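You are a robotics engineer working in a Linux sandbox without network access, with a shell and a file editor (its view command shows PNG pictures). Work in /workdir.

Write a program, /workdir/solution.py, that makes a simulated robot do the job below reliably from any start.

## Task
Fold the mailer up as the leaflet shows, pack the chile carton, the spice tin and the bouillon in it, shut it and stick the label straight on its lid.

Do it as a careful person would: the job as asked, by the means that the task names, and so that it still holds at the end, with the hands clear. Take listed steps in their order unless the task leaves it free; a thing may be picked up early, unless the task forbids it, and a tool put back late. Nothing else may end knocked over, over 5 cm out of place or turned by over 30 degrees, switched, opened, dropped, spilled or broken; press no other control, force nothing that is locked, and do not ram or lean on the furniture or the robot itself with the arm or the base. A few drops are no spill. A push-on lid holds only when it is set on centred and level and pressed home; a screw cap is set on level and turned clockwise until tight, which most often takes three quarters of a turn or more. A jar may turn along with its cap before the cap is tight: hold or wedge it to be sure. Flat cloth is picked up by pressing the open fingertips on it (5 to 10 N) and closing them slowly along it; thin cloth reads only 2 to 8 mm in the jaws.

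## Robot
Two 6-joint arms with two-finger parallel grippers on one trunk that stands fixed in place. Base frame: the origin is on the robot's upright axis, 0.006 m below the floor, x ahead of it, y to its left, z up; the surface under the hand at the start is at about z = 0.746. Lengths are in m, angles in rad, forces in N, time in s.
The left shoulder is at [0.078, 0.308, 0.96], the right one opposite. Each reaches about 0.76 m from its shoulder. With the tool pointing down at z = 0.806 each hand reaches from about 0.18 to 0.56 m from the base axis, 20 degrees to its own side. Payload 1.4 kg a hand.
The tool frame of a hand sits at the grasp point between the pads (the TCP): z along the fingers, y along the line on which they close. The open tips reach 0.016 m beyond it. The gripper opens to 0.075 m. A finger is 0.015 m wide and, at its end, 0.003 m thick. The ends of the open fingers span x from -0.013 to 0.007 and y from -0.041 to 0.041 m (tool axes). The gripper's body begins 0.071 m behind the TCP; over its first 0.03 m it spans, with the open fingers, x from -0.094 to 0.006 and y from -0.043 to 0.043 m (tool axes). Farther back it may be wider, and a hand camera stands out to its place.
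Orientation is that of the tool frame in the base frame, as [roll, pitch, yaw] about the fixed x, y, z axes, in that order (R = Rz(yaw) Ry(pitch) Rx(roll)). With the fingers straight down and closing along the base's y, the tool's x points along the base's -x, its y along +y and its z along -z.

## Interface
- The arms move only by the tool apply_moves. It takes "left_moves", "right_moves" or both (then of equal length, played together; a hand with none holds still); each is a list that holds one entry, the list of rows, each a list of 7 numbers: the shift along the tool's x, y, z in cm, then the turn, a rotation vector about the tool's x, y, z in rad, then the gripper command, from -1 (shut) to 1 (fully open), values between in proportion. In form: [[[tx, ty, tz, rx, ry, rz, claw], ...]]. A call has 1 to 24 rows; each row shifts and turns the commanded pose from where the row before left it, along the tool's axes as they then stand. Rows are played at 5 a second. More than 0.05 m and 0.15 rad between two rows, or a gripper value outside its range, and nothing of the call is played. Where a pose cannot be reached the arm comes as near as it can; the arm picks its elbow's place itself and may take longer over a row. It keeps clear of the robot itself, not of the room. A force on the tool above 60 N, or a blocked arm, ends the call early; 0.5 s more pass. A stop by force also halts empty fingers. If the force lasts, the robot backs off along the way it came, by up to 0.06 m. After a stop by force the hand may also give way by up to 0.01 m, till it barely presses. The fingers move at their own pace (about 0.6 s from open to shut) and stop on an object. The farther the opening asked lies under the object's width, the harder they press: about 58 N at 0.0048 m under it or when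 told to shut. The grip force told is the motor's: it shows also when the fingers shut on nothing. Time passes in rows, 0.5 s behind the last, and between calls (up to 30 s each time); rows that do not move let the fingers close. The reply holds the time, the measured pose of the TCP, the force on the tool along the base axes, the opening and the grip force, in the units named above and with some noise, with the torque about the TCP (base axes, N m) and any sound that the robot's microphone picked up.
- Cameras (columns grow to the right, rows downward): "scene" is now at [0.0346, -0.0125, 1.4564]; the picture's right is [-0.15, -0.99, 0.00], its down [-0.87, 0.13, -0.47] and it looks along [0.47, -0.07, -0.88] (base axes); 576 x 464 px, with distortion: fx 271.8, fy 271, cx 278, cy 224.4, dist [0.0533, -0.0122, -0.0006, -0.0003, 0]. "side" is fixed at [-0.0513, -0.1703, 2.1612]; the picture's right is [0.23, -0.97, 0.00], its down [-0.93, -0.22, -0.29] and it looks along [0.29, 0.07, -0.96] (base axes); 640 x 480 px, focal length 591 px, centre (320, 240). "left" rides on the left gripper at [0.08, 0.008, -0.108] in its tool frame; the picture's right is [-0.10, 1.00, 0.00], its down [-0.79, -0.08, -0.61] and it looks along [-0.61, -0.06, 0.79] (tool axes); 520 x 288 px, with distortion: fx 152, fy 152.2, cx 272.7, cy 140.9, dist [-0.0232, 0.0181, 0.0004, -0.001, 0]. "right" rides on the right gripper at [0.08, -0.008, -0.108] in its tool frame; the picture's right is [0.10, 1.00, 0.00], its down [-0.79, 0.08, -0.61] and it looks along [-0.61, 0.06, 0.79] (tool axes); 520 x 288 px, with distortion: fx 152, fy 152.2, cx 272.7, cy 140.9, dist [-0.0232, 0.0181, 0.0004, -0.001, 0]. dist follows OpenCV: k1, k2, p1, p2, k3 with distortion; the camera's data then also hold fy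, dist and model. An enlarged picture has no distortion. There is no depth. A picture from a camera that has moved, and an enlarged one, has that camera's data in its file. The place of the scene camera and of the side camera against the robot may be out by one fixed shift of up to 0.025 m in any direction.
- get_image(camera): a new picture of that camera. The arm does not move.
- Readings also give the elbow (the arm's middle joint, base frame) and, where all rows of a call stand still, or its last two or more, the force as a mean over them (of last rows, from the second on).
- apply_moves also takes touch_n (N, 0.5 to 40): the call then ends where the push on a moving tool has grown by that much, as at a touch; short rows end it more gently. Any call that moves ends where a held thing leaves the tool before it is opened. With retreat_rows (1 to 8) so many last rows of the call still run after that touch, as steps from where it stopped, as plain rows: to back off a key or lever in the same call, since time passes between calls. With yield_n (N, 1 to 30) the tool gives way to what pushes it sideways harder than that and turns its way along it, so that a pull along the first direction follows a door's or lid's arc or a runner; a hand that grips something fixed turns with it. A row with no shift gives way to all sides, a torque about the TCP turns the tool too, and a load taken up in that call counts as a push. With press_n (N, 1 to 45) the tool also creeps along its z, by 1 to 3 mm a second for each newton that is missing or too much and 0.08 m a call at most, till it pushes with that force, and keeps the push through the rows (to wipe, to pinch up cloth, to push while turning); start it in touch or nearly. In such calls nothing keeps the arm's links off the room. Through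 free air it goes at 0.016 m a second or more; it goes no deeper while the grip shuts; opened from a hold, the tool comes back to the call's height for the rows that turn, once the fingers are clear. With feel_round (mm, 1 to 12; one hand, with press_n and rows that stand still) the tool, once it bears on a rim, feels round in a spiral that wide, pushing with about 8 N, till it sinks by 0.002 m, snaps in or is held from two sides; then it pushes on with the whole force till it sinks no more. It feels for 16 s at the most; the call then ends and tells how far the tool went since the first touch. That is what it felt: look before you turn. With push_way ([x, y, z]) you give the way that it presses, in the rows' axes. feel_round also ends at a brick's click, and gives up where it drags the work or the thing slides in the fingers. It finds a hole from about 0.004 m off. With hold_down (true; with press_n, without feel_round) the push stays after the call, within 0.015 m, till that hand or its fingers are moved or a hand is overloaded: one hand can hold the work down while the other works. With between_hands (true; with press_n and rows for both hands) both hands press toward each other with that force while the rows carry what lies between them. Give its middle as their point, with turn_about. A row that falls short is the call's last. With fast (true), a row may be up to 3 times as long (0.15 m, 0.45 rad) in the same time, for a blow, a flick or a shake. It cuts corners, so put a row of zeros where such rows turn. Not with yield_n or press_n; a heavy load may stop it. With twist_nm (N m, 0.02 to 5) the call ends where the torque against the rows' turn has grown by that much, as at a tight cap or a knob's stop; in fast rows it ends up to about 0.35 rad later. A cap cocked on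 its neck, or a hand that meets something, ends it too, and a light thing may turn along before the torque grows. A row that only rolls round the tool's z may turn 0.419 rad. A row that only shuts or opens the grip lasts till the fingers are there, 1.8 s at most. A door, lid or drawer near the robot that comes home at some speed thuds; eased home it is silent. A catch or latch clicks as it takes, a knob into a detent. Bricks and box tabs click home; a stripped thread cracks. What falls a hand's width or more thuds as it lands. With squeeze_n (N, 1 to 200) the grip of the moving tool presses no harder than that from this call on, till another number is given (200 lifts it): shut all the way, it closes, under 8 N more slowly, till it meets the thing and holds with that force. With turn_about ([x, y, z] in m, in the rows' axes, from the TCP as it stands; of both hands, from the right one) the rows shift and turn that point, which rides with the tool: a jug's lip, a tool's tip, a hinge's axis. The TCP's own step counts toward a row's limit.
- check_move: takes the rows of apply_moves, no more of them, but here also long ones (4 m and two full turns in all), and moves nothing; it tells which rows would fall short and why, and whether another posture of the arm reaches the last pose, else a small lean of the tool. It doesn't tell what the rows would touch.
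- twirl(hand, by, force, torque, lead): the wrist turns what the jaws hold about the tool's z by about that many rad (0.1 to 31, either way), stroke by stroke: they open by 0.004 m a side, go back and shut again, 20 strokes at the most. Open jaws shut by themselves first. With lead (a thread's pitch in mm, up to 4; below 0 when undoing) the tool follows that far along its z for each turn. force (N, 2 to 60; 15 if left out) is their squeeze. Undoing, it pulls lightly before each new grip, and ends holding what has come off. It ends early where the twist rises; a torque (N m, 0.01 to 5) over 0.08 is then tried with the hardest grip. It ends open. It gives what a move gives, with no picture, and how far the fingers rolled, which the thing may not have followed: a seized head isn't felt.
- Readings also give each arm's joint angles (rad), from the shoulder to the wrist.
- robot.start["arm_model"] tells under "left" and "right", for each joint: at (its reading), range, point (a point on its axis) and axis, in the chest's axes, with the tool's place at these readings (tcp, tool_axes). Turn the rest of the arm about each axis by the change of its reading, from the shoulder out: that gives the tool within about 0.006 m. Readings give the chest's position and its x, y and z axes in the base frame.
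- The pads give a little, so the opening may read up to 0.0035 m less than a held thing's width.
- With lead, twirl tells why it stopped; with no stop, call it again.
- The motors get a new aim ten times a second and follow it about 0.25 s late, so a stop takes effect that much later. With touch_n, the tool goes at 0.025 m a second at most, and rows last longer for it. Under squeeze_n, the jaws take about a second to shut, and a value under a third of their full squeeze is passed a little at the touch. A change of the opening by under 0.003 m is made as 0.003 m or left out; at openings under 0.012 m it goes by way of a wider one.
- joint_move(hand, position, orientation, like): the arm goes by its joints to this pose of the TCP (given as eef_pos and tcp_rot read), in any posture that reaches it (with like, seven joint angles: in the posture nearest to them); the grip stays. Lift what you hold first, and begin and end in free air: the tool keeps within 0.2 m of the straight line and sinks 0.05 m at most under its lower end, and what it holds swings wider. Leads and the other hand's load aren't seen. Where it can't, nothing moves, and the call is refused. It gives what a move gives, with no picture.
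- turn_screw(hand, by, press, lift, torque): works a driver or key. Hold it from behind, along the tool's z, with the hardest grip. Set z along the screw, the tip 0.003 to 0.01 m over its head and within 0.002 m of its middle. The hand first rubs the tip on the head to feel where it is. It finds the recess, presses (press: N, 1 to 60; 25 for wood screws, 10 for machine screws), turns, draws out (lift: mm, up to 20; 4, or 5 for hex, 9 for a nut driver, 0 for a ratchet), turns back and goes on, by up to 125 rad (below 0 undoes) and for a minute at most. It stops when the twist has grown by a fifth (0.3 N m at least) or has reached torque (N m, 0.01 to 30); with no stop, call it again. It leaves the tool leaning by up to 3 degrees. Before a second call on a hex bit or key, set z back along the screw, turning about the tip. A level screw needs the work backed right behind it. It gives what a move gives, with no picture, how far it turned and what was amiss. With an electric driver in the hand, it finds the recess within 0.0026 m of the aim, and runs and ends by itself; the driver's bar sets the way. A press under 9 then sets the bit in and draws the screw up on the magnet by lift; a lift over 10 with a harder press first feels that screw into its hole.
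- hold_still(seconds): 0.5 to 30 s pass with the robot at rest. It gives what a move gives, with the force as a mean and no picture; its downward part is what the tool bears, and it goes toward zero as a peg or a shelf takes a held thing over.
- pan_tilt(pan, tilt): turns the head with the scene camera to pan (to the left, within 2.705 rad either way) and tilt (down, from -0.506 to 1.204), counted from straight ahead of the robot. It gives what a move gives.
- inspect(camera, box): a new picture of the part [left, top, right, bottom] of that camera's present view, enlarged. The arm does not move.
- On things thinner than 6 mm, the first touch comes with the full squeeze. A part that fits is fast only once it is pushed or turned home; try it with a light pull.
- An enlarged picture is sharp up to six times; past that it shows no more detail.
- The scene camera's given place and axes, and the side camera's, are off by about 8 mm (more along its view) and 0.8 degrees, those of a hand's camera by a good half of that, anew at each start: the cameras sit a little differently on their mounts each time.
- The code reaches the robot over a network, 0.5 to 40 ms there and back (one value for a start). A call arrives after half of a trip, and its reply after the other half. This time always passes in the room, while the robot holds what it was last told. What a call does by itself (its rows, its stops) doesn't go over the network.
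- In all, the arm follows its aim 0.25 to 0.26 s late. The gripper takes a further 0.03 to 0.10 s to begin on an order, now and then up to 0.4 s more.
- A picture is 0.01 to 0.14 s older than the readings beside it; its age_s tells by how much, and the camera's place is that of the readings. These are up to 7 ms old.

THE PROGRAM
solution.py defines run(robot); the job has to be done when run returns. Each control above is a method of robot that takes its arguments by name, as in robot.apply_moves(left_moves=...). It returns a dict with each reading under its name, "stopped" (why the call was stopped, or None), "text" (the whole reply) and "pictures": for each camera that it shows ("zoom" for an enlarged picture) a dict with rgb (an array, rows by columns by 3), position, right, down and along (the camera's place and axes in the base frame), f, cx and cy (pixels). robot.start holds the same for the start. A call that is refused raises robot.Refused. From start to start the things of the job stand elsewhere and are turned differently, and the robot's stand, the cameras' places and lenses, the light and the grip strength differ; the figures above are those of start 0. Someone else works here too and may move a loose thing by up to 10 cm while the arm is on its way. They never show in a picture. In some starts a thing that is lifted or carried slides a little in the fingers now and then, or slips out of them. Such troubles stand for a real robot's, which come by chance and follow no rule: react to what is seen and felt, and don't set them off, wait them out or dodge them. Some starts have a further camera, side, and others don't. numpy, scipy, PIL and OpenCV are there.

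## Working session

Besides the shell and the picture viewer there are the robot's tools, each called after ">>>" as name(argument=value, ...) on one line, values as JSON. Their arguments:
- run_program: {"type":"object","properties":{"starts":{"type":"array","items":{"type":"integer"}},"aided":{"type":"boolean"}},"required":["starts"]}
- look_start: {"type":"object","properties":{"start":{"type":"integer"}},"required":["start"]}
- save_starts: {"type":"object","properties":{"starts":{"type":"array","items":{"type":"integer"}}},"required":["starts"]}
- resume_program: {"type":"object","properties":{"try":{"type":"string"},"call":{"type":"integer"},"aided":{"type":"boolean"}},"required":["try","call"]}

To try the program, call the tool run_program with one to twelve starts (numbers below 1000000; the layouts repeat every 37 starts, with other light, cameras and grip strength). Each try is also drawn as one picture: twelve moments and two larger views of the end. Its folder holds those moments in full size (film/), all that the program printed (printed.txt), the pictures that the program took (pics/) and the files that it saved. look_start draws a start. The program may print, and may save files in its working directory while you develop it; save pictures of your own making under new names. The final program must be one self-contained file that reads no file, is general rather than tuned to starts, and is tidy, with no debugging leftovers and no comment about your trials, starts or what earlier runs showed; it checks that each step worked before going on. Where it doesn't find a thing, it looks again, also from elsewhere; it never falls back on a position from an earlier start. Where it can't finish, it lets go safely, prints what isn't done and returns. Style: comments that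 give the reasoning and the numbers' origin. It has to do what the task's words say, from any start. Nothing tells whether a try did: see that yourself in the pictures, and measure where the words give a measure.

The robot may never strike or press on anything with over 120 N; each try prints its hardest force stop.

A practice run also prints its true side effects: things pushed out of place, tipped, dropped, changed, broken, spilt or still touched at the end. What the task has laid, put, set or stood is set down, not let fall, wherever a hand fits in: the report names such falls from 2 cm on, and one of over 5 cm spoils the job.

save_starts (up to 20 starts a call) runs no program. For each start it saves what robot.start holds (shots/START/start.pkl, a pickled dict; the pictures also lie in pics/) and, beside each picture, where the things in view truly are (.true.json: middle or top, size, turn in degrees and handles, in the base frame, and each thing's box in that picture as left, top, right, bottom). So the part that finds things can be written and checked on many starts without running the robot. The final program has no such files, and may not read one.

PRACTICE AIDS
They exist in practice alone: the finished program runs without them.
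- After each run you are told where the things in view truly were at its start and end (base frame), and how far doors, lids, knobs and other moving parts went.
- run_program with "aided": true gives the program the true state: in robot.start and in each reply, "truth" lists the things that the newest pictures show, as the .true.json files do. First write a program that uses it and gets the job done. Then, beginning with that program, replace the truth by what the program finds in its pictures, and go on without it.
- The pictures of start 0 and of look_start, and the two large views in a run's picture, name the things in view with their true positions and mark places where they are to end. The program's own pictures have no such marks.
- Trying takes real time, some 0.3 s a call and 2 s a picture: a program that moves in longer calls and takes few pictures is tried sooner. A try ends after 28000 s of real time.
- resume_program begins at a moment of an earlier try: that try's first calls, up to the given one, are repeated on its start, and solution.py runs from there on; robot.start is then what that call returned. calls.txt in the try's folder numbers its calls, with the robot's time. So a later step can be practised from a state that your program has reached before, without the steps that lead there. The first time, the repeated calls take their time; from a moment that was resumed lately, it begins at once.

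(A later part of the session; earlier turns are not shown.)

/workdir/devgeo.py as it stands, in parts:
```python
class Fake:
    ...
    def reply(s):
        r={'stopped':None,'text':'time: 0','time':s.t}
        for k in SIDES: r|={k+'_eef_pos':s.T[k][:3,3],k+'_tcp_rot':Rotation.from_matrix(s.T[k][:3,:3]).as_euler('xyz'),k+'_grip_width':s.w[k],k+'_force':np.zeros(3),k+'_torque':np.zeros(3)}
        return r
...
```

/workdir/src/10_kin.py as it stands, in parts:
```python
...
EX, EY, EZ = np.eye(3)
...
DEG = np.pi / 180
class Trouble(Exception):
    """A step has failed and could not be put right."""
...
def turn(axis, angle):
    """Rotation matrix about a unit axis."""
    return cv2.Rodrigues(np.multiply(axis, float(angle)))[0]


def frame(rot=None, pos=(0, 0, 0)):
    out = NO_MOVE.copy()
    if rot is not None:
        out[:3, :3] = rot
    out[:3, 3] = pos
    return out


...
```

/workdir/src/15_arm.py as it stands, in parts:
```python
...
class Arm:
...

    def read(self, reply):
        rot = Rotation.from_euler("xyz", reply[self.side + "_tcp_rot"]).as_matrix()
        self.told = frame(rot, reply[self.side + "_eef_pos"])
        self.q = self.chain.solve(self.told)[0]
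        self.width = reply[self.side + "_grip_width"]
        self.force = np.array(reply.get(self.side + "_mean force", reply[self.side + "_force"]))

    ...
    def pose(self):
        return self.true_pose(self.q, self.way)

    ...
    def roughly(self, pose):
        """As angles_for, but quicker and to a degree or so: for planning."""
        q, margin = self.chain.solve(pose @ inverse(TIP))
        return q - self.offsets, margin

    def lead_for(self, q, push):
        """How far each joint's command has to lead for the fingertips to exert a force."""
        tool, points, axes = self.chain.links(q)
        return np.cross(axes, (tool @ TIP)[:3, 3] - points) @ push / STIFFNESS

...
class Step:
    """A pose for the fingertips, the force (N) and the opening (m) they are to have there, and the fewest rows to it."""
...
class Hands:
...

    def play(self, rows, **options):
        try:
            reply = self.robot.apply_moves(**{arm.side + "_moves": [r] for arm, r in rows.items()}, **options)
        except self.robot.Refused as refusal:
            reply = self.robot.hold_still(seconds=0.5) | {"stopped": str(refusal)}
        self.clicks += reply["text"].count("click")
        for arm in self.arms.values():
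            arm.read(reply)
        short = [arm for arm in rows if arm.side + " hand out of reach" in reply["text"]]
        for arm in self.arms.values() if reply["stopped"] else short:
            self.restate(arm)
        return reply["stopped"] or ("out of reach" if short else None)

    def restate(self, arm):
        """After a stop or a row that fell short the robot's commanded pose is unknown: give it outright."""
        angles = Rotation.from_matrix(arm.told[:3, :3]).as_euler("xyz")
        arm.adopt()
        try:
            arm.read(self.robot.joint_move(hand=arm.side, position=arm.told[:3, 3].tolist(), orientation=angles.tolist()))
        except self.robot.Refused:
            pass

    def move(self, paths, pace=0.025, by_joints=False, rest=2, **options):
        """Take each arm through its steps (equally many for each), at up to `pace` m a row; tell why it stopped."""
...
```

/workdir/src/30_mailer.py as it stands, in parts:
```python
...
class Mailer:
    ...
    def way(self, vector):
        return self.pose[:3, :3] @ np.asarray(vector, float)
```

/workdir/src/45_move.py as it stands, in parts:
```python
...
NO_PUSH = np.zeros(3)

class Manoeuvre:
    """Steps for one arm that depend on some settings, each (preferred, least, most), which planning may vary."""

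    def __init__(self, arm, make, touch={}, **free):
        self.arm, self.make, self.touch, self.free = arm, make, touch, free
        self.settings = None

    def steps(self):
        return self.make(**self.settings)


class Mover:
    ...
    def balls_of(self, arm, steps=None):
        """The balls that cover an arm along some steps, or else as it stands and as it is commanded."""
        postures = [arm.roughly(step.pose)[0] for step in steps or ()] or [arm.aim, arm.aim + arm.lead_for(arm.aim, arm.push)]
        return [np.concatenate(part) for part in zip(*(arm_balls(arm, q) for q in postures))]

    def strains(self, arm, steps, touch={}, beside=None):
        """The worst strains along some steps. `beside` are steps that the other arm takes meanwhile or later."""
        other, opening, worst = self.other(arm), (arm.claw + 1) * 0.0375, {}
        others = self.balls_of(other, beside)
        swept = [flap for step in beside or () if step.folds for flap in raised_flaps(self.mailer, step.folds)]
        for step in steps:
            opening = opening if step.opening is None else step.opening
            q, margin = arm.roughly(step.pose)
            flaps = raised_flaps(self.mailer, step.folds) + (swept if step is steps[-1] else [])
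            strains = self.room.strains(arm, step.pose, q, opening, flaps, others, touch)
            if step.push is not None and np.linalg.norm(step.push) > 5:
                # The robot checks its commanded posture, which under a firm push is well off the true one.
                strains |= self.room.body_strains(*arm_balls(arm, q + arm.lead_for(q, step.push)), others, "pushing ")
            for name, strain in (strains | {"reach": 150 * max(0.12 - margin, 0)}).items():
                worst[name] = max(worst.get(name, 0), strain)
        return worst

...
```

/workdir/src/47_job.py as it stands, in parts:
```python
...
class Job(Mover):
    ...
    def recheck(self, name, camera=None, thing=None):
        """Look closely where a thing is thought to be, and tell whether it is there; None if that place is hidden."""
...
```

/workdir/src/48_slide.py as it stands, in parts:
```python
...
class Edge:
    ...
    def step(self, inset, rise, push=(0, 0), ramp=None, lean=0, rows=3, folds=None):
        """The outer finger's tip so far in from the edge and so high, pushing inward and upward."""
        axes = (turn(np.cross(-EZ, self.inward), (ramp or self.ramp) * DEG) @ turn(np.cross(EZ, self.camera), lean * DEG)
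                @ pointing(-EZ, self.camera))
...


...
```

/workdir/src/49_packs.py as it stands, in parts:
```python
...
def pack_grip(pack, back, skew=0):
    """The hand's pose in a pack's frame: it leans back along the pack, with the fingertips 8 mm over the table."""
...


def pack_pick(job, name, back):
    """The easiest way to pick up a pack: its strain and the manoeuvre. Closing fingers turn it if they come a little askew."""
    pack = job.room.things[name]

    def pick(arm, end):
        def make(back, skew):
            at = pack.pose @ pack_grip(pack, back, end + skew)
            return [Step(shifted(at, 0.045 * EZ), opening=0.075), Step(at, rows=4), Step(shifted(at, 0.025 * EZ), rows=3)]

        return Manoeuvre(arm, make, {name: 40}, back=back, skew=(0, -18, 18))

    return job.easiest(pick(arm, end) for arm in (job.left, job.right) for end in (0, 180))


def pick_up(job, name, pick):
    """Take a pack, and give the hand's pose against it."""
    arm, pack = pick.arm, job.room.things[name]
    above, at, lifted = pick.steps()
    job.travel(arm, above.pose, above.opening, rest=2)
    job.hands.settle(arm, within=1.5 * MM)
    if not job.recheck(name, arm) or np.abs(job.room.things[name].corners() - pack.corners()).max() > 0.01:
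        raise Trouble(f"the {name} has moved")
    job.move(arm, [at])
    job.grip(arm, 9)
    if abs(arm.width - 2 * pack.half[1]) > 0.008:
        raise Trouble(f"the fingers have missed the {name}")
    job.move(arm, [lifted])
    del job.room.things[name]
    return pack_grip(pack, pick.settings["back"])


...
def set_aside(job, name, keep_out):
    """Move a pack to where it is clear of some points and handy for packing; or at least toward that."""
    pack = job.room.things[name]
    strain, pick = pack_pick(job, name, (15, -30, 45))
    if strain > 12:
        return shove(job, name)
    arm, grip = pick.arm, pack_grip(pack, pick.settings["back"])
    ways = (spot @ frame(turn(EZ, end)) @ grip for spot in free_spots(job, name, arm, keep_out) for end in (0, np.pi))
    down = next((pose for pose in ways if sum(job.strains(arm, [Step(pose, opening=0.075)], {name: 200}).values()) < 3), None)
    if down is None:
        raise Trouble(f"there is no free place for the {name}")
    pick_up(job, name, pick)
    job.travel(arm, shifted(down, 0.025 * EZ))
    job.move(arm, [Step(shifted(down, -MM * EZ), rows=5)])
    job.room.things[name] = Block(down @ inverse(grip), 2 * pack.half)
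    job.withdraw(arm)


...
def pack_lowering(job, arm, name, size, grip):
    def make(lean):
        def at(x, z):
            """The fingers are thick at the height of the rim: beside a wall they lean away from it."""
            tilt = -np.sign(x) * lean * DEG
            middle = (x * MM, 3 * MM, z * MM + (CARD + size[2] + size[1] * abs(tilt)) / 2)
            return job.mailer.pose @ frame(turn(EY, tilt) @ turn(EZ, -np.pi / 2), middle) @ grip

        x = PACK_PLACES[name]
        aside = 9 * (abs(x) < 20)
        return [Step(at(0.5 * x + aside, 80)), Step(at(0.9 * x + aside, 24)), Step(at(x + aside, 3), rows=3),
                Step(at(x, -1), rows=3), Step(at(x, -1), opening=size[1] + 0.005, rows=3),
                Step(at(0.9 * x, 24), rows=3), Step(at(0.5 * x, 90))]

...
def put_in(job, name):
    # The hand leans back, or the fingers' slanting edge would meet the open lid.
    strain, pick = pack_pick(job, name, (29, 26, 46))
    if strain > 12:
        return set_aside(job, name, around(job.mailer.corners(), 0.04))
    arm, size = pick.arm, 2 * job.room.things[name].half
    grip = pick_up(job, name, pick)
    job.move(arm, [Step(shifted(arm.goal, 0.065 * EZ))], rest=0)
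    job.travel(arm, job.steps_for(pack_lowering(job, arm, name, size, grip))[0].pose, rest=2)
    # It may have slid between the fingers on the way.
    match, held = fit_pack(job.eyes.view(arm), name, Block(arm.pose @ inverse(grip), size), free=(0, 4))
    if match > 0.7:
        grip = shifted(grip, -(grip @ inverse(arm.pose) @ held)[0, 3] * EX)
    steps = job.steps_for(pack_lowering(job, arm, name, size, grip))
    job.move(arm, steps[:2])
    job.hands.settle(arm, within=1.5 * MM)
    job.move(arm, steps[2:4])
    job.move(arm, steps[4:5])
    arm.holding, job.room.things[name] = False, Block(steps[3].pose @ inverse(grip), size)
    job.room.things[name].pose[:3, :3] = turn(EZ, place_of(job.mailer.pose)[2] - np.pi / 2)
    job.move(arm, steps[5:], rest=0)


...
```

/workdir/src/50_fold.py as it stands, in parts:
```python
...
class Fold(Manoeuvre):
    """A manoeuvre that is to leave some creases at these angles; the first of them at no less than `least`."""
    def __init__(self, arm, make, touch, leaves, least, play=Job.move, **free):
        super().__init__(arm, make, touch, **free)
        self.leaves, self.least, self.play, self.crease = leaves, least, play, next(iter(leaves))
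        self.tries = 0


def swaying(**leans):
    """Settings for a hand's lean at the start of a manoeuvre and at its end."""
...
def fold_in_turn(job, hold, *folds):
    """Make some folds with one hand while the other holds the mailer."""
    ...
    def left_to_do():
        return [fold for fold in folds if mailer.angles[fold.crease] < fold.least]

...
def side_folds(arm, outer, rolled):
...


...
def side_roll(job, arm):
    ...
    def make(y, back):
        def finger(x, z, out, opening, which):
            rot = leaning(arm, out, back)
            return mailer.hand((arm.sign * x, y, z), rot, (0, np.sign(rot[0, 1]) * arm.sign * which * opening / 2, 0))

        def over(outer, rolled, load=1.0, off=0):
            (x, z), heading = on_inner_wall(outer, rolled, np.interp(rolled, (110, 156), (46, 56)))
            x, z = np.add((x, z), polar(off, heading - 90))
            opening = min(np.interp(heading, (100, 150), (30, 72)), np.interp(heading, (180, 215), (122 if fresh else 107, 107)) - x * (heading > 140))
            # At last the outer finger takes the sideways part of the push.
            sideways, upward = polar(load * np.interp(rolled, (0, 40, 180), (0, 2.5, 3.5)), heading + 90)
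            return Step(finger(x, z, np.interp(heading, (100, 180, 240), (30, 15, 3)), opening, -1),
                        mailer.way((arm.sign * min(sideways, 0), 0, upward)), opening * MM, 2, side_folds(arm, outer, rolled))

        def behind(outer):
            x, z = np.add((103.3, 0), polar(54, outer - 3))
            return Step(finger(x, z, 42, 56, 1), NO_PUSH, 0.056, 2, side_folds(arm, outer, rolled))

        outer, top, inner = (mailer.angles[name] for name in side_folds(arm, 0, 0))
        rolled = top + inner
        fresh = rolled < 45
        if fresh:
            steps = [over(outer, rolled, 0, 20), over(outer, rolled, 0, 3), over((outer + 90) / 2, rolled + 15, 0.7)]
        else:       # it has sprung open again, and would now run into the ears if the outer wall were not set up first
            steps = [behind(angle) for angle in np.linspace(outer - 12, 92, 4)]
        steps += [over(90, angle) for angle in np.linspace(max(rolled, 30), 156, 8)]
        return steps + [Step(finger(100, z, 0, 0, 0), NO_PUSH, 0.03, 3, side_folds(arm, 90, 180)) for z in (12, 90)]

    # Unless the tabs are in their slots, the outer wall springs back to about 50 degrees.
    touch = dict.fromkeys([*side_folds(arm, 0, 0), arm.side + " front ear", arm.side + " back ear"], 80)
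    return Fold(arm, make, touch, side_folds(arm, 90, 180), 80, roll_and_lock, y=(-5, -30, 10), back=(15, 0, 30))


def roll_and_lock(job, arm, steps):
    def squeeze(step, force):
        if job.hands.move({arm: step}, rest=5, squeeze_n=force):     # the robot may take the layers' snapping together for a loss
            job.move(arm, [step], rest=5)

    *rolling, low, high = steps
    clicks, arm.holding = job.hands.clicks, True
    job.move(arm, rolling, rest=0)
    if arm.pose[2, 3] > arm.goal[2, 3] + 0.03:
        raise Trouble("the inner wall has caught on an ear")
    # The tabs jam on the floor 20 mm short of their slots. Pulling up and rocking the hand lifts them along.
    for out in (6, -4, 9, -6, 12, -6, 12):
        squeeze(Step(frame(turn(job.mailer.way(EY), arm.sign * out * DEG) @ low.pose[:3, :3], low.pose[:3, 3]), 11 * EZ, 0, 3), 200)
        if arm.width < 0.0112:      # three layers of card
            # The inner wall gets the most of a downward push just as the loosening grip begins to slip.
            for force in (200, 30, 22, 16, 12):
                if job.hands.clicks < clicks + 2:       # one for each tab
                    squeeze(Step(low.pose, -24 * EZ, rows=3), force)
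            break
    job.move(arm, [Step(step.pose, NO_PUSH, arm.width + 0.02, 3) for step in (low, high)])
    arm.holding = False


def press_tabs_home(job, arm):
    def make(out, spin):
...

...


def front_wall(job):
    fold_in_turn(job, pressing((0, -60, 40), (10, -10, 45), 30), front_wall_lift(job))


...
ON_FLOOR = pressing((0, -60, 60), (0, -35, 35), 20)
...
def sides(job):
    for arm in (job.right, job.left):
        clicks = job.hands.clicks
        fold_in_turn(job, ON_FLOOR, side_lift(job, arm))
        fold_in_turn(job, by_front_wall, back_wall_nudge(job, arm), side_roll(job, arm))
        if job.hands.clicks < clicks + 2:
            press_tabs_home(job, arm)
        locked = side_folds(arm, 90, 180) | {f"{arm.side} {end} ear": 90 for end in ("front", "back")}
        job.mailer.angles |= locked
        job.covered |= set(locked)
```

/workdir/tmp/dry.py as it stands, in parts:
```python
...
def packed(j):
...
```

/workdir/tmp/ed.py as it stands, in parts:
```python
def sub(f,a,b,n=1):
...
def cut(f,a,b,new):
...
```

```bash
cd /workdir && cat tmp/ed.py
python3 - <<'E'
exec(open('tmp/ed.py').read())
P='src/49_packs.py'
sub(P,'''def pack_pick(job, name, back):
    """The easiest way to pick up a pack: its strain and the manoeuvre. Closing fingers turn it if they come a little askew."""''','''def pack_pick(job, name, back, skew):
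    """The easiest way to pick up a pack, with the fingers up to `skew` degrees askew: its strain and the manoeuvre."""''')
sub(P,'back=back, skew=(0, -18, 18))','back=back, skew=(0, -skew, skew))')
sub(P,'if not job.recheck(name, arm) or np.abs','if job.recheck(name, arm) is False or np.abs')
sub(P,'return pack_grip(pack, pick.settings["back"])','return pack_grip(pack, **pick.settings)')
sub(P,'pack_pick(job, name, (15, -30, 45))','pack_pick(job, name, (15, -30, 45), 18)')
sub(P,'arm, grip = pick.arm, pack_grip(pack, pick.settings["back"])','arm, grip = pick.arm, pack_grip(pack, **pick.settings)')
sub(P,'pack_pick(job, name, (29, 26, 46))','pack_pick(job, name, (29, 26, 46), 6)')
sub(P,'Step(at(0.9 * x + aside, 24)), Step','Step(at(0.9 * x + aside, 30)), Step')
sub('50','''        self.tries = 0

''','''        self.tries = 0
        self.secure = lambda: True      # what else has to hold

''')
sub('50','if mailer.angles[fold.crease] < fold.least]','if mailer.angles[fold.crease] < fold.least or not fold.secure()]')
sub('50','''        return steps + [Step(finger(100, z, 0, 0, 0), NO_PUSH, 0.03, 3, side_folds(arm, 90, 180)) for z in (12, 90)]
''','''        return steps + [Step(finger(100, z, 0, 0, 0), -force * EZ, 0.03, 3, side_folds(arm, 90, 180)) for z, force in ((12, 0), (12, 24), (90, 0))]
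''')
sub('50','''    return Fold(arm, make, touch, side_folds(arm, 90, 180), 80, roll_and_lock, y=(-5, -30, 10), back=(15, 0, 30))
''','''    fold, clicks = Fold(arm, make, touch, side_folds(arm, 90, 180), 80, y=(-5, -30, 10), back=(15, 0, 30)), job.hands.clicks + 2
    fold.play = lambda job, arm, steps: roll_and_lock(job, arm, steps, clicks)
    fold.secure = lambda: job.hands.clicks >= clicks or fold.tries >= 3
    return fold
''')
cut('50','def roll_and_lock','def front_wall(job)','''def roll_and_lock(job, arm, steps, clicks):
    """`clicks` is how many will have been heard once both tabs are home."""
    def squeeze(step, force):
        if job.hands.move({arm: step}, rest=5, squeeze_n=force):     # the robot may take the layers' snapping together for a loss
            job.hands.move({arm: step}, rest=5)

    *rolling, low, pressed, high = steps
    arm.holding = True
    job.move(arm, rolling, rest=0)
    if arm.pose[2, 3] > arm.goal[2, 3] + 0.03:
        raise Trouble("the inner wall has caught on an ear")
    # The tabs jam on the floor 20 mm short of their slots. Pulling up and rocking the hand lifts them along.
    for out in (6, -4, 9, -6, 12, -6, 12):
        squeeze(Step(frame(turn(job.mailer.way(EY), arm.sign * out * DEG) @ low.pose[:3, :3], low.pose[:3, 3]), 11 * EZ, 0, 3), 200)
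        if arm.width < 0.0112:      # three layers of card
            # The inner wall gets the most of a downward push just as the loosening grip begins to slip.
            for force in (200, 30, 22, 16, 12, 9):
                if job.hands.clicks < clicks:
                    squeeze(Step(pressed.pose, pressed.push, rows=3), force)
            break
    job.move(arm, [Step(step.pose, NO_PUSH, arm.width + 0.02, 3) for step in (low, high)])
    arm.holding = False


''')
sub('50','''        clicks = job.hands.clicks
        fold_in_turn(job, ON_FLOOR, side_lift''','''        fold_in_turn(job, ON_FLOOR, side_lift''')
sub('50','''        if job.hands.clicks < clicks + 2:
            press_tabs_home(job, arm)
''','')
sub('45','''        postures = [arm.roughly(step.pose)[0] for step in steps or ()] or [arm.aim, arm.aim + arm.lead_for(arm.aim, arm.push)]
        return''','''        states = [(arm.roughly(step.pose)[0], step.push) for step in steps or ()] or [(arm.aim, arm.push)]
        postures = [q for q, _ in states] + [q + arm.lead_for(q, push) for q, push in states if is_firm(push)]
        return''')
sub('45','''        """The balls that cover an arm along some steps, or else as it stands and as it is commanded."""''','''        """The balls that cover an arm along some steps, or else as it stands: in its true and in its commanded postures."""''')
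sub('45','if step.push is not None and np.linalg.norm(step.push) > 5:','if is_firm(step.push):')
sub('45','''

class Manoeuvre:''','''

def is_firm(push):
    return push is not None and np.linalg.norm(push) > 5


class Manoeuvre:''')
sub('15','''        self.clicks += reply["text"].count("click")
        for arm in self.arms.values():
            arm.read(reply)
        short''','''        self.read(reply)
        short''')
sub('15','''    def play(self, rows, **options):''','''    def read(self, reply):
        self.clicks += reply["text"].count("click")
        for arm in self.arms.values():
            arm.read(reply)

    def play(self, rows, **options):''')
sub('15','arm.read(self.robot.joint_move(','self.read(self.robot.joint_move(')
E
grep -n "def fit_pack" -A22 src/40_eyes.py; cat src/60_lid.py src/65_label.py
```

```text
def sub(f,a,b,n=1):
    f='/workdir/'+f if '/' in f or f.startswith('dev') else __import__('glob').glob('/workdir/src/'+f+'*')[0]
    s=open(f).read(); assert a in s,(f,a); open(f,'w').write(s.replace(a,b) if n==0 else s.replace(a,b,n))
def cut(f,a,b,new):
    f='/workdir/'+f if '/' in f else __import__('glob').glob('/workdir/src/'+f+'*')[0]
    s=open(f).read(); i=s.index(a); k=s.index(b,i) if b else len(s); open(f,'w').write(s[:i]+new+s[k:]); return s[i:k]
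92:def fit_pack(view, name, pack, free=(0, 1, 5)):
93-    near = view.paint([(pack.corners(0.025), 1)])
94-    return fit_shape(view, near * filled(view.coloured(name), int(0.012 / view.pixel_size(pack.pose)) | 1), pack.pose, CUBE * pack.half, free)
95-
96-
97-def fit_feeder(view, feeder):
98-    """Only the label's part that lies on the feeder's dark top is used."""
99-    top = carry(feeder.pose @ LABEL_ON_FEEDER, grid_mm((-50, 50), (-12, 72)))
100-    view.open = view.open * view.paint([(top, 1)])
101-    light = soft(view.rgb.min(-1))
102-    dark, pale = np.percentile(light[view.open > 0.5], (20, 80)) if view.open.max() > 0.5 else (0, 1)
103-    target = filled(np.clip(3 * (light - dark) / (pale - dark + 1e-3) - 1, 0, 1), int(0.008 / view.pixel_size(feeder.pose)) | 1)
104-    match, label = fit_shape(view, target, feeder.pose @ LABEL_ON_FEEDER, LABEL_CORNERS)
105-    return match * (pale > 1.6 * dark), label @ inverse(LABEL_ON_FEEDER)
106-
107-
108-def fit_mailer(view, mailer, creases, unsure):
109-    """Fit the mailer's place and some creases to a picture. `unsure` creases are first tried over their whole range.
110-    Gives the likeness and a new Mailer."""
111-    target, eye = view.coloured("mailer"), view.pose[:3, 3]
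112-
113-    def changed(changes):
114-        angles = dict(mailer.angles)
# ------------------------------------------------------------------- the lid

def wing_push(job, arm):
    """Push a wing round low down, where the lid gives least. It is to rest just short of square: the side wall
    guides it in from there, but farther in it would come down on the packs."""
    mailer, name = job.mailer, arm.side + " lid wing"

    def make(**leans):
        def behind(angle, load=0.0, off=0):
            folds = {name: angle, "lid": mailer.angles["lid"] + 15 * load * np.cos(angle * DEG)}
            wing = mailer.folded(folds)[name]
            at = carry(wing, np.array([arm.sign * 132, 188, -6]) * MM) / MM
            return Step(mailer.hand(at, swayed(arm, leans, angle / 160), (0, 0, off)), mailer.way(3 * load * wing[:3, 2]), 0,
                        folds=folds | {name: max(angle, now)})

        now = mailer.angles[name]
        *pushes, last = (behind(angle, 1) for angle in np.linspace(now + 15, min(150 + 8 * fold.tries, 168), 7))
        return [behind(now - 25, off=45), behind(now - 25), *pushes, *last.held(8), behind(125, 0.4), behind(75), behind(70, off=45)]

    fold = Fold(arm, make, {name: 12}, {name: 87}, 80, **swaying(out=(55, 20, 85), back=(0, -25, 45), spin=(0, -90, 130)))
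    return fold


def flap_turn(job, arm):
    """Take the tuck flap between the fingers and turn it: a push would fold the lid instead. Resting at about
    63 degrees, it will press on the front wall from within and so hold the lid shut."""
    mailer = job.mailer

    def make(x, lean, give):
        def at(angle, off=0, load=0, **more):
            folds = {"tuck flap": angle, "lid": mailer.angles["lid"] - give * load}
            rot = turn(EZ, -arm.sign * lean * DEG) @ pointing(-EY, arm.sign * EX)
            pose = mailer.pose @ mailer.folded(folds)["tuck flap"] @ frame(rot, np.array([arm.sign * x, 291, 0]) * MM)
            return Step(pose @ frame(pos=-off * MM * EZ), mailer.way((2.2 + give / 13) * load * EY), folds=folds, **more)

        now = mailer.angles["tuck flap"]
        *turning, last = (at(angle, load=1, opening=0) for angle in np.linspace(now + 30, 115 + 6 * fold.tries, 4))
        return [at(now, 55, opening=0.06), at(now), *turning, *last.held(5), at(64), at(64, opening=0.04, rows=4), at(64, 55)]

    def play(job, arm, steps):
        job.move(arm, steps[:1])
        job.grip(arm, 30)
        job.move(arm, steps[1:])
        arm.holding = False

    fold = Fold(arm, make, {"tuck flap": 70}, {"tuck flap": 63}, 52, play, x=(55, 0, 62), lean=(70, 30, 90), give=(10, 0, 20))
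    return fold


def lid_flaps(job):
    turning = job.easiest(flap_turn(job, arm) for arm in (job.right, job.left))[1]
    fold_in_turn(job, by_front_wall, turning, wing_push(job, turning.arm))
    fold_in_turn(job, by_front_wall, wing_push(job, job.other(turning.arm)))


def flap_guide(job, arm):
    """Bring the lid down with a fingertip on the tuck flap, bending that on the way so that it passes behind the front wall."""
    mailer = job.mailer

    def make(x, **leans):
        def on(lid, flap, lid_moment=0.31, off=0):
            folds = {"lid": lid, "tuck flap": flap}
            panel = mailer.folded(folds)["tuck flap"]
            at = carry(panel, np.array([arm.sign * x, 259 + 38, -3 - off]) * MM) / MM
            # The push that balances both creases (N m); the flap's takes 0.008 a degree.
            square = 0.008 * (flap - rest) / 0.038 * (off == 0)
            along = (lid_moment - square * (0.038 + polar(0.1295, flap)[0])) / polar(0.1295, flap)[1]
            return Step(mailer.hand(at, swayed(arm, leans, lid / 55)), mailer.way(panel[:3, :3] @ (0, along, square)), 0, 2, folds)

        now, rest = min(mailer.angles["lid"], 50), mailer.angles["tuck flap"]
        falling = [on(lid, rest + more, moment) for lid, more, moment in ((15, 4, 0.15), (30, 10, 0.31), (42, 13, 0.31), (52, 15, 0.31)) if lid > now]
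        return [on(now, rest, 0, 25), on(now, rest, 0), *falling,
                on(56, 90, 0.15), on(60, 102, 0.07), on(67, 104, 0.07), on(73, 104, 0.07), on(73, 104, 0, 25)]

    return Manoeuvre(arm, make, {"tuck flap": 12, "front wall": 12}, x=(0, -40, 40),
                     **swaying(out=(25, 0, 65), back=(20, 0, 45), spin=(80, -30, 130)))


def lid_hold(job, arm, x):
    """Press on the half-shut lid close by its crease, where that steadies the box but hardly moves the lid."""
    mailer = job.mailer

    def make(x, out, back, spin):
        def on(lid, force=0, off=0):
            at = carry(mailer.folded({"lid": lid})["lid"], np.array([x, 129.5 + 20, -3 - off]) * MM) / MM
            return Step(mailer.hand(at, leaning(arm, out, back, spin)), mailer.way((0, *polar(-force, lid + 5))), 0, 2, {"lid": lid})

        return [on(52, off=25), on(52), on(56, 8), on(60, 12), on(67, 12), on(73, 12), on(76, 18)]

    return Manoeuvre(arm, make, {"lid": 12, "back wall": 12}, x=(x, x - 50, x + 50), out=(30, 0, 60), back=(0, -20, 25), spin=(60, -60, 130))


def tuck_in(job):
    guide = job.easiest(flap_guide(job, arm) for arm in (job.right, job.left))[1]
    arm, other, steps = guide.arm, job.other(guide.arm), guide.steps()
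    holding = job.steps_for(lid_hold(job, other, arm.sign * guide.settings["x"]), [Step(step.pose) for step in steps[-6:]])
    job.reach(arm, steps[0])
    job.hands.settle(arm)
    for step in steps[1:-5]:
        job.move(arm, [step])
    job.mailer.angles |= steps[-6].folds
    job.reach(other, holding[0])
    job.move(other, holding[1:2])
    for step, hold in zip(steps[-5:], holding[2:]):
        job.move_both({arm: [step], other: [hold]})
    job.mailer.angles |= {"lid": 70, "tuck flap": 100}
    job.park(arm)


def press_lid_home(job):
    def press(arm):
        def make(out, back, spin):
            above, on, down, off = (job.mailer.hand(at, leaning(arm, out, back, spin)) for at in (
                (0, -42, 140), (0, -48, 85), (0, -50, 65), (0, -50, 120)))
            return [Step(above, opening=0), Step(on, -4 * EZ, rows=8, folds={"lid": 82}), Step(down, rows=6, folds={"lid": 92}),
                    *Step(down, -11 * EZ, rows=3, folds={"lid": 92}).held(8), Step(down, NO_PUSH, rows=3, folds={"lid": 92}), Step(off, rows=5)]

        return Manoeuvre(arm, make, dict.fromkeys(PANELS, 15), out=(10, 0, 40), back=(5, -10, 30), spin=(20, -60, 130))

    job.perform(job.easiest(press(arm) for arm in (job.left, job.right))[1])
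    job.mailer.angles |= {"lid": 91, "tuck flap": 90}


def shutting(job):
    def slope():
        return job.mailer.angles["back wall"] + job.mailer.angles["lid"]

    insist(job, "tuck in the flap", lambda: slope() > 148 and job.mailer.angles["tuck flap"] > 85, lambda: tuck_in(job), ["lid", "tuck flap"])
    job.covered |= {"tuck flap", "left lid wing", "right lid wing"}
    job.mailer.angles |= {"left lid wing": 90, "right lid wing": 90}
    insist(job, "shut the lid", lambda: slope() > 175, lambda: press_lid_home(job), ["lid"])


# ----------------------------------------------------------------- the label

LABEL_PLACE = (10, 2)       # its middle on the lid (mm), from the leaflet's view from above
LID_TOP = 65


def lid_frame(mailer):
    """The mailer's frame as the shut lid has it: the back wall may lean a little."""
    return mailer.pose @ mailer.folded()["lid"] @ inverse(mailer.folded({"back wall": 90, "lid": 90})["lid"])


def label_transfer(job, arm, camera):
    """Take the label by its overhang, peel it off, set its far edge on the lid, and swing the rest down about that.
    The hand comes from the label's front, or slanting from a side; `camera` tells on which side its camera is."""
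    label, lid = job.room.things["label feeder"].pose @ LABEL_ON_FEEDER, lid_frame(job.mailer)

    def make(slant, bend, low):
        def taking(share, opening, clear=0):
            """Near the robot the hand cannot come level: then the lower finger bends the overhang up to meet the other."""
            run, rise = polar(36, share * bend)
            edge = frame(turn(EX, -bend * DEG), np.array([0, -14 - run - clear, rise + clear / 4]) * MM)
            return Step(label @ edge @ frame(pos=opening / 2 * EZ) @ grip, None, opening, 3)

        def laying(pitch, chord, up=0):
            run, rise = polar(86, chord)
            tip = np.array([LABEL_PLACE[0], LABEL_PLACE[1] + 50 - run, LID_TOP + rise + up]) * MM
            return Step(lid @ frame(turn(EX, -pitch * DEG), tip) @ frame(pos=-0.013 * EY) @ grip, rows=4)

        grip = frame(turn(EZ, slant * DEG) @ pointing(EY, camera * EX), np.array([slant / 6, 13 - abs(slant) / 18, 0]) * MM)
        opened = laying(low, 7).pose @ inverse(grip) @ frame(pos=0.008 * EZ) @ grip
        return [taking(0, 0.056, 30), taking(-0.1, 0.056, 2), taking(0.5, 0.045), taking(0.9, 0.025), taking(1, 0),
                Step(shifted(taking(1, 0).pose, 0.11 * EZ), rows=12),
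                laying(62, 70, 25), laying(62, 70), laying((62 + low) / 2, 50), laying(low, 28), laying(low, 7),
                Step(opened, opening=0.018, rows=3), Step(shifted(opened, job.mailer.way((0, -0.045, 0.01))), rows=5)]

    return Manoeuvre(arm, make, {"label feeder": 0, "lid": 10}, slant=(0, *sorted((-25 * camera, 80 * camera))), bend=(20, 10, 70), low=(32, 28, 62))


def label_pin(job, arm):
    """Hold the laid label down, or it would come off with the finger that its glue has touched."""
    def make(x, out, back, spin):
        above, on = (Mailer(lid_frame(job.mailer)).hand((LABEL_PLACE[0] + arm.sign * x, LABEL_PLACE[1] + 36, LID_TOP + z),
                                                        leaning(arm, out, back, spin)) for z in (25, 1))
        return [Step(above, opening=0), Step(on, rows=4), Step(on, -9 * EZ, rows=3)]

    return Manoeuvre(arm, make, {"lid": 30}, x=(10, 0, 25), out=(40, 10, 65), back=(0, -20, 20), spin=(40, -60, 130))


def label_dabbing(job, arm):
    """Press the label on all along with both fingertips."""
    def make(back):
        steps = []
        for y in np.linspace(43, -43, 7):
            above, on = (Mailer(lid_frame(job.mailer)).hand((LABEL_PLACE[0], LABEL_PLACE[1] + y, LID_TOP + z), leaning(arm, 0, back)) for z in (9, 0))
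            steps += [Step(above, rows=2), Step(on, rows=2), *Step(on, -10 * EZ, rows=3).held(0.8), Step(above, NO_PUSH, rows=3)]
        return [Step(shifted(steps[0].pose, 0.03 * EZ), opening=0.036), *steps]

    return Manoeuvre(arm, make, {"lid": 30}, back=(3, 0, 20))


def bring_label(job):
    job.find("label feeder")
    feeder = job.room.things["label feeder"]
    job.room.things["label feeder"] = Block(feeder.pose, FEEDER_SIZE)
    transfer = job.easiest(label_transfer(job, arm, camera) for arm in (job.right, job.left) for camera in (1, -1))[1]
    arm, other, steps = transfer.arm, job.other(transfer.arm), transfer.steps()
    job.travel(arm, steps[0].pose, steps[0].opening, rest=2)
    job.hands.settle(arm)
    job.move(arm, steps[1:2])
    job.move(arm, steps[2:4])
    job.move(arm, steps[4:5], rest=5, squeeze_n=20)
    job.move(arm, steps[5:6])
    job.reach(arm, steps[6])
    job.hands.settle(arm)
    job.move(arm, steps[7:11])
    above, *pinning = job.steps_for(label_pin(job, other), steps[10:])
    job.reach(other, above)
    job.move(other, pinning)
    job.move(arm, steps[11:12])
    job.move(arm, steps[12:])
    job.park(arm)
    job.withdraw(other)


def labelling(job):
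    bring_label(job)
    job.perform(job.easiest(label_dabbing(job, arm) for arm in (job.left, job.right))[1])
```

```bash
cd /workdir && cat src/35_plan.py; grep -n "FEE\|recheck label" runs/058_start3/log.txt | head -5; ls runs/058_start3/*.png
```

```text
# ------------------------------------------------------------- keeping clear

def hand_surface():
    """Points (m) all over a shut hand and its camera, and for each the finger it moves with (-1, 1; 0 for none)."""
    points = []
    for back in (1, 8, 16, 26, 36, 46, 54, 64, 76):        # each finger is a plate with one straight and one slanting edge
        slant, thick = np.interp(back, (0, 54, 64), (-6, -58, -94)), np.interp(back, (0, 16, 66), (2.3, 5.5, 25))
        points += [(x, side * y, -back, side) for x in np.linspace(slant, 6, int((6 - slant) / 13) + 2)
                   for side in (-1, 1) for y in (0, thick)]
    points += [(x, y, -back, 0) for back in (87, 102, 117) for x in np.linspace(-95, 5, 8) for y in np.linspace(-44, 44, 7)
               if back == 87 or abs(y) == 44 or x in (-95, 5)]
    points += [(x, y, -back, 0) for x in (68, 85, 102) for y in (-28, -9, 9, 28) for back in (116, 135, 155)]
    points += [(x, y, -130, 0) for x in (20, 36, 52) for y in (-15, 15)]
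    return np.array(points)[:, :3] * MM, np.array(points)[:, 3:] * EY / 2


HAND_POINTS, HAND_SPREAD = hand_surface()
FINGERS = [np.flatnonzero(side * HAND_SPREAD[:, 1] > 0) for side in (-1, 1)]
# Balls (tool axes; centre and radius) that cover a hand, for keeping the arms apart. With those of the wrist
# and forearm in arm_balls they were sized to agree with check_move.
HAND_BALLS = np.array([(0, 0, 0, 12), (-25, 0, -40, 33), (-75, 19, -75, 27), (-75, -19, -75, 27), (-10, 16, -80, 31),
                       (-10, -16, -80, 31), (86, 0, -125, 24), (36, 0, -120, 20), (-44, 0, -130, 34),
                       (-45, 0, -175, 34)]) * MM
WRIST_BALLS = slice(8, None)


def arm_balls(arm, q):
    tool, joints, _ = arm.chain.links(q)
    motor = joints[4] + 0.85 * (joints[4] - carry(tool, arm.chain.wrist))
    others = [joints[3], motor, (3 * joints[3] + joints[2]) / 4, (joints[3] + joints[2]) / 2]
    return np.vstack([carry(tool, HAND_BALLS[:, :3]), others]), np.append(HAND_BALLS[:, 3], (0.049, 0.03, 0.03, 0.03))


def sides_of(corners):
    """Outward normals of a convex polygon's sides, and their distances from the origin."""
    corners = corners[:, :2]
    runs = np.roll(corners, -1, axis=0) - corners
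    normals = runs[:, ::-1] * (1, -1) / np.linalg.norm(runs, axis=1, keepdims=True)
    normals *= np.sign(np.sum((corners - corners.mean(0)) * normals, axis=1, keepdims=True))
    return normals, np.sum(corners * normals, axis=1)


PANEL_SIDES = {name: sides_of(panel[3]) for name, panel in PANELS.items()}
PANEL_DOTS = {name: np.array([dot for dot in grid_mm(range(-220, 235, 24), range(-120, 317, 24)) if np.all(normals @ dot[:2] < offsets)]).reshape(-1, 3)
              for name, (normals, offsets) in PANEL_SIDES.items()}


CUBE = grid_mm(*[(-1000, 1000)] * 3)


class Block:
    """A box-shaped thing: its pose and half its size."""

    def __init__(self, pose, size):
        self.pose, self.half = pose, np.divide(size, 2)

    def corners(self, wider=0):
        return carry(self.pose, CUBE * (self.half + wider))

    def distance(self, points):
        beyond = np.abs(carry(inverse(self.pose), points)) - self.half
        return np.linalg.norm(np.maximum(beyond, 0), axis=-1) + np.minimum(beyond.max(-1), 0)


class Flap:
    """A panel of the mailer where it stands."""

    def __init__(self, name, pose):
        self.name, self.back = name, inverse(pose)

    def distance(self, points):
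        """The points start with a hand's. Card is thin, so a finger that has points on both sides counts as through."""
        local, (normals, offsets) = carry(self.back, points), PANEL_SIDES[self.name]
        beside, above = (local[:, :2] @ normals.T - offsets).max(1), local[:, 2]
        gaps = np.hypot(np.maximum(beside, 0), above)
        for finger in FINGERS if gaps.min() < 10 * MM else ():
            facing = finger[beside[finger] < 0]
            if len(facing) and above[facing].min() < 0 < above[facing].max():
                through = facing[above[facing] * (above[facing].max() + above[facing].min()) <= 0]
                gaps[through] = -np.minimum(gaps[through], -beside[through])
        return gaps - CARD / 2


def raised_flaps(mailer, folds=None):
    frames = mailer.folded(folds)
    return [Flap(name, mailer.pose @ frames[name]) for name, panel in PANELS.items()
            if max(panel[3] @ frames[name][2, :3]) + frames[name][2, 3] > 8 * MM]


# Seen face on and far from the floor, the open lid's parts are known only to about 14 mm.
LID_PARTS = {"lid", "tuck flap", "left lid wing", "right lid wing"}

# The plate that carries the arms juts out over the table. The hands also stay out from under it.
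PLATE = Block(frame(pos=(0, 0, 0.82)), (0.32, 1.1, 0.2))


def shortfall(gaps, wanted):
    """By how many mm the nearest gap is under the wanted one; further such gaps add a little, to show the way out."""
    short = np.maximum(wanted - gaps / MM, 0)
    return short.max(initial=0) + 0.03 * short.sum()


class Room:
    """All that the arms have to keep clear of."""

    def __init__(self, mailer, table):
        self.mailer, self.table, self.things = mailer, table, {}
        self.slack = 0.025      # how much farther to keep from things as long as the arms' errors are unknown
        self.caution = 0.0      # and how much farther from the robot itself, once it has refused a move

    def body_strains(self, balls, radii, others, kind=""):
        radii = radii + self.caution
        apart = (np.linalg.norm(balls[:, None] - others[0], axis=-1) - others[1]).min(1) - radii
        return {kind + "plate": shortfall(PLATE.distance(balls) - radii, 17), kind + "arm": shortfall(apart, 22)}

    def strains(self, arm, pose, q, opening, flaps, others, touch={}):
        """How much (about mm) a hand's pose and its arm's posture lack of the wanted gaps. `others` are the other arm's balls;
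        `touch` tells for things and flaps how many mm of the fingers may touch them."""
        balls, radii = arm_balls(arm, q)
        points = np.vstack([carry(pose, HAND_POINTS + opening * HAND_SPREAD), balls[WRIST_BALLS]])
        sizes = np.append(np.zeros(len(HAND_POINTS)), radii[WRIST_BALLS])
        behind = np.append(-HAND_POINTS[:, 2] / MM, np.full(len(radii[WRIST_BALLS]), 200))
        out = self.body_strains(balls, radii, others)
        out["table"] = shortfall((points[:, 2] - sizes)[behind > 40] - self.table, 12)
        for name, thing in [*self.things.items(), *((flap.name, flap) for flap in flaps)]:
            slack = self.slack + (name in LID_PARTS and LID_PARTS.isdisjoint(touch)) * 0.014
            gaps, beyond = thing.distance(points) - sizes - slack, behind - touch.get(name, -50)
            if gaps.min() < 8 * MM:
                out[name] = max(out.get(name, 0), shortfall(gaps[beyond > 0], np.minimum(beyond[beyond > 0] / 7, 8)))
        return out


def search(cost, free, start=None):
    """The values of the `free` settings, each (preferred, least, most), that cost least: a pattern search from
    the preferred ones, and from random ones as long as these leave a real strain."""
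    best, low, high = np.array(list(free.values()), float).reshape(-1, 3).T
    preferred, span, random = best.copy(), high - low, np.random.default_rng(0)

    def total(values):
        return cost(dict(zip(free, values))) + 4 * np.sum(((values - preferred) / span) ** 2)

    def descend(values):
        least = total(values)
        for share in (0.2, 0.1, 0.05, 0.025):
            moved = least > 0.3
            while moved:
                moved = False
                for change in np.vstack([np.diag(span), -np.diag(span)]) * share:
                    tried = np.clip(values + change, low, high)
                    if (tried != values).any() and (worth := total(tried)) < least - 0.02:
                        values, least, moved = tried, worth, True
        return least, values

    least, best = descend(preferred if start is None else np.array([start[name] for name in free]))
    for _ in range(2):
        if least > 7:
            worth, values = descend(min(random.uniform(low, high, (40, len(span))), key=total))
            if worth < least:
                least, best = worth, values
    return dict(zip(free, best))


3:107 recheck label feeder None True 0.76 err -751,484,0/-16
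7:112 pick_up travel | MAI264,-157,743/-106/0 CAR394,353,751/133/0 TIN463,15,750/75/0 BOU232,-517,750/-138/0 LAB369,-452,817/-81/0 FEE402,-447,779/-81/0
runs/058_start3/film.png
runs/058_start3/s01.png
runs/058_start3/s02.png
runs/058_start3/s03.png
runs/058_start3/s04.png
runs/058_start3/s05.png
```

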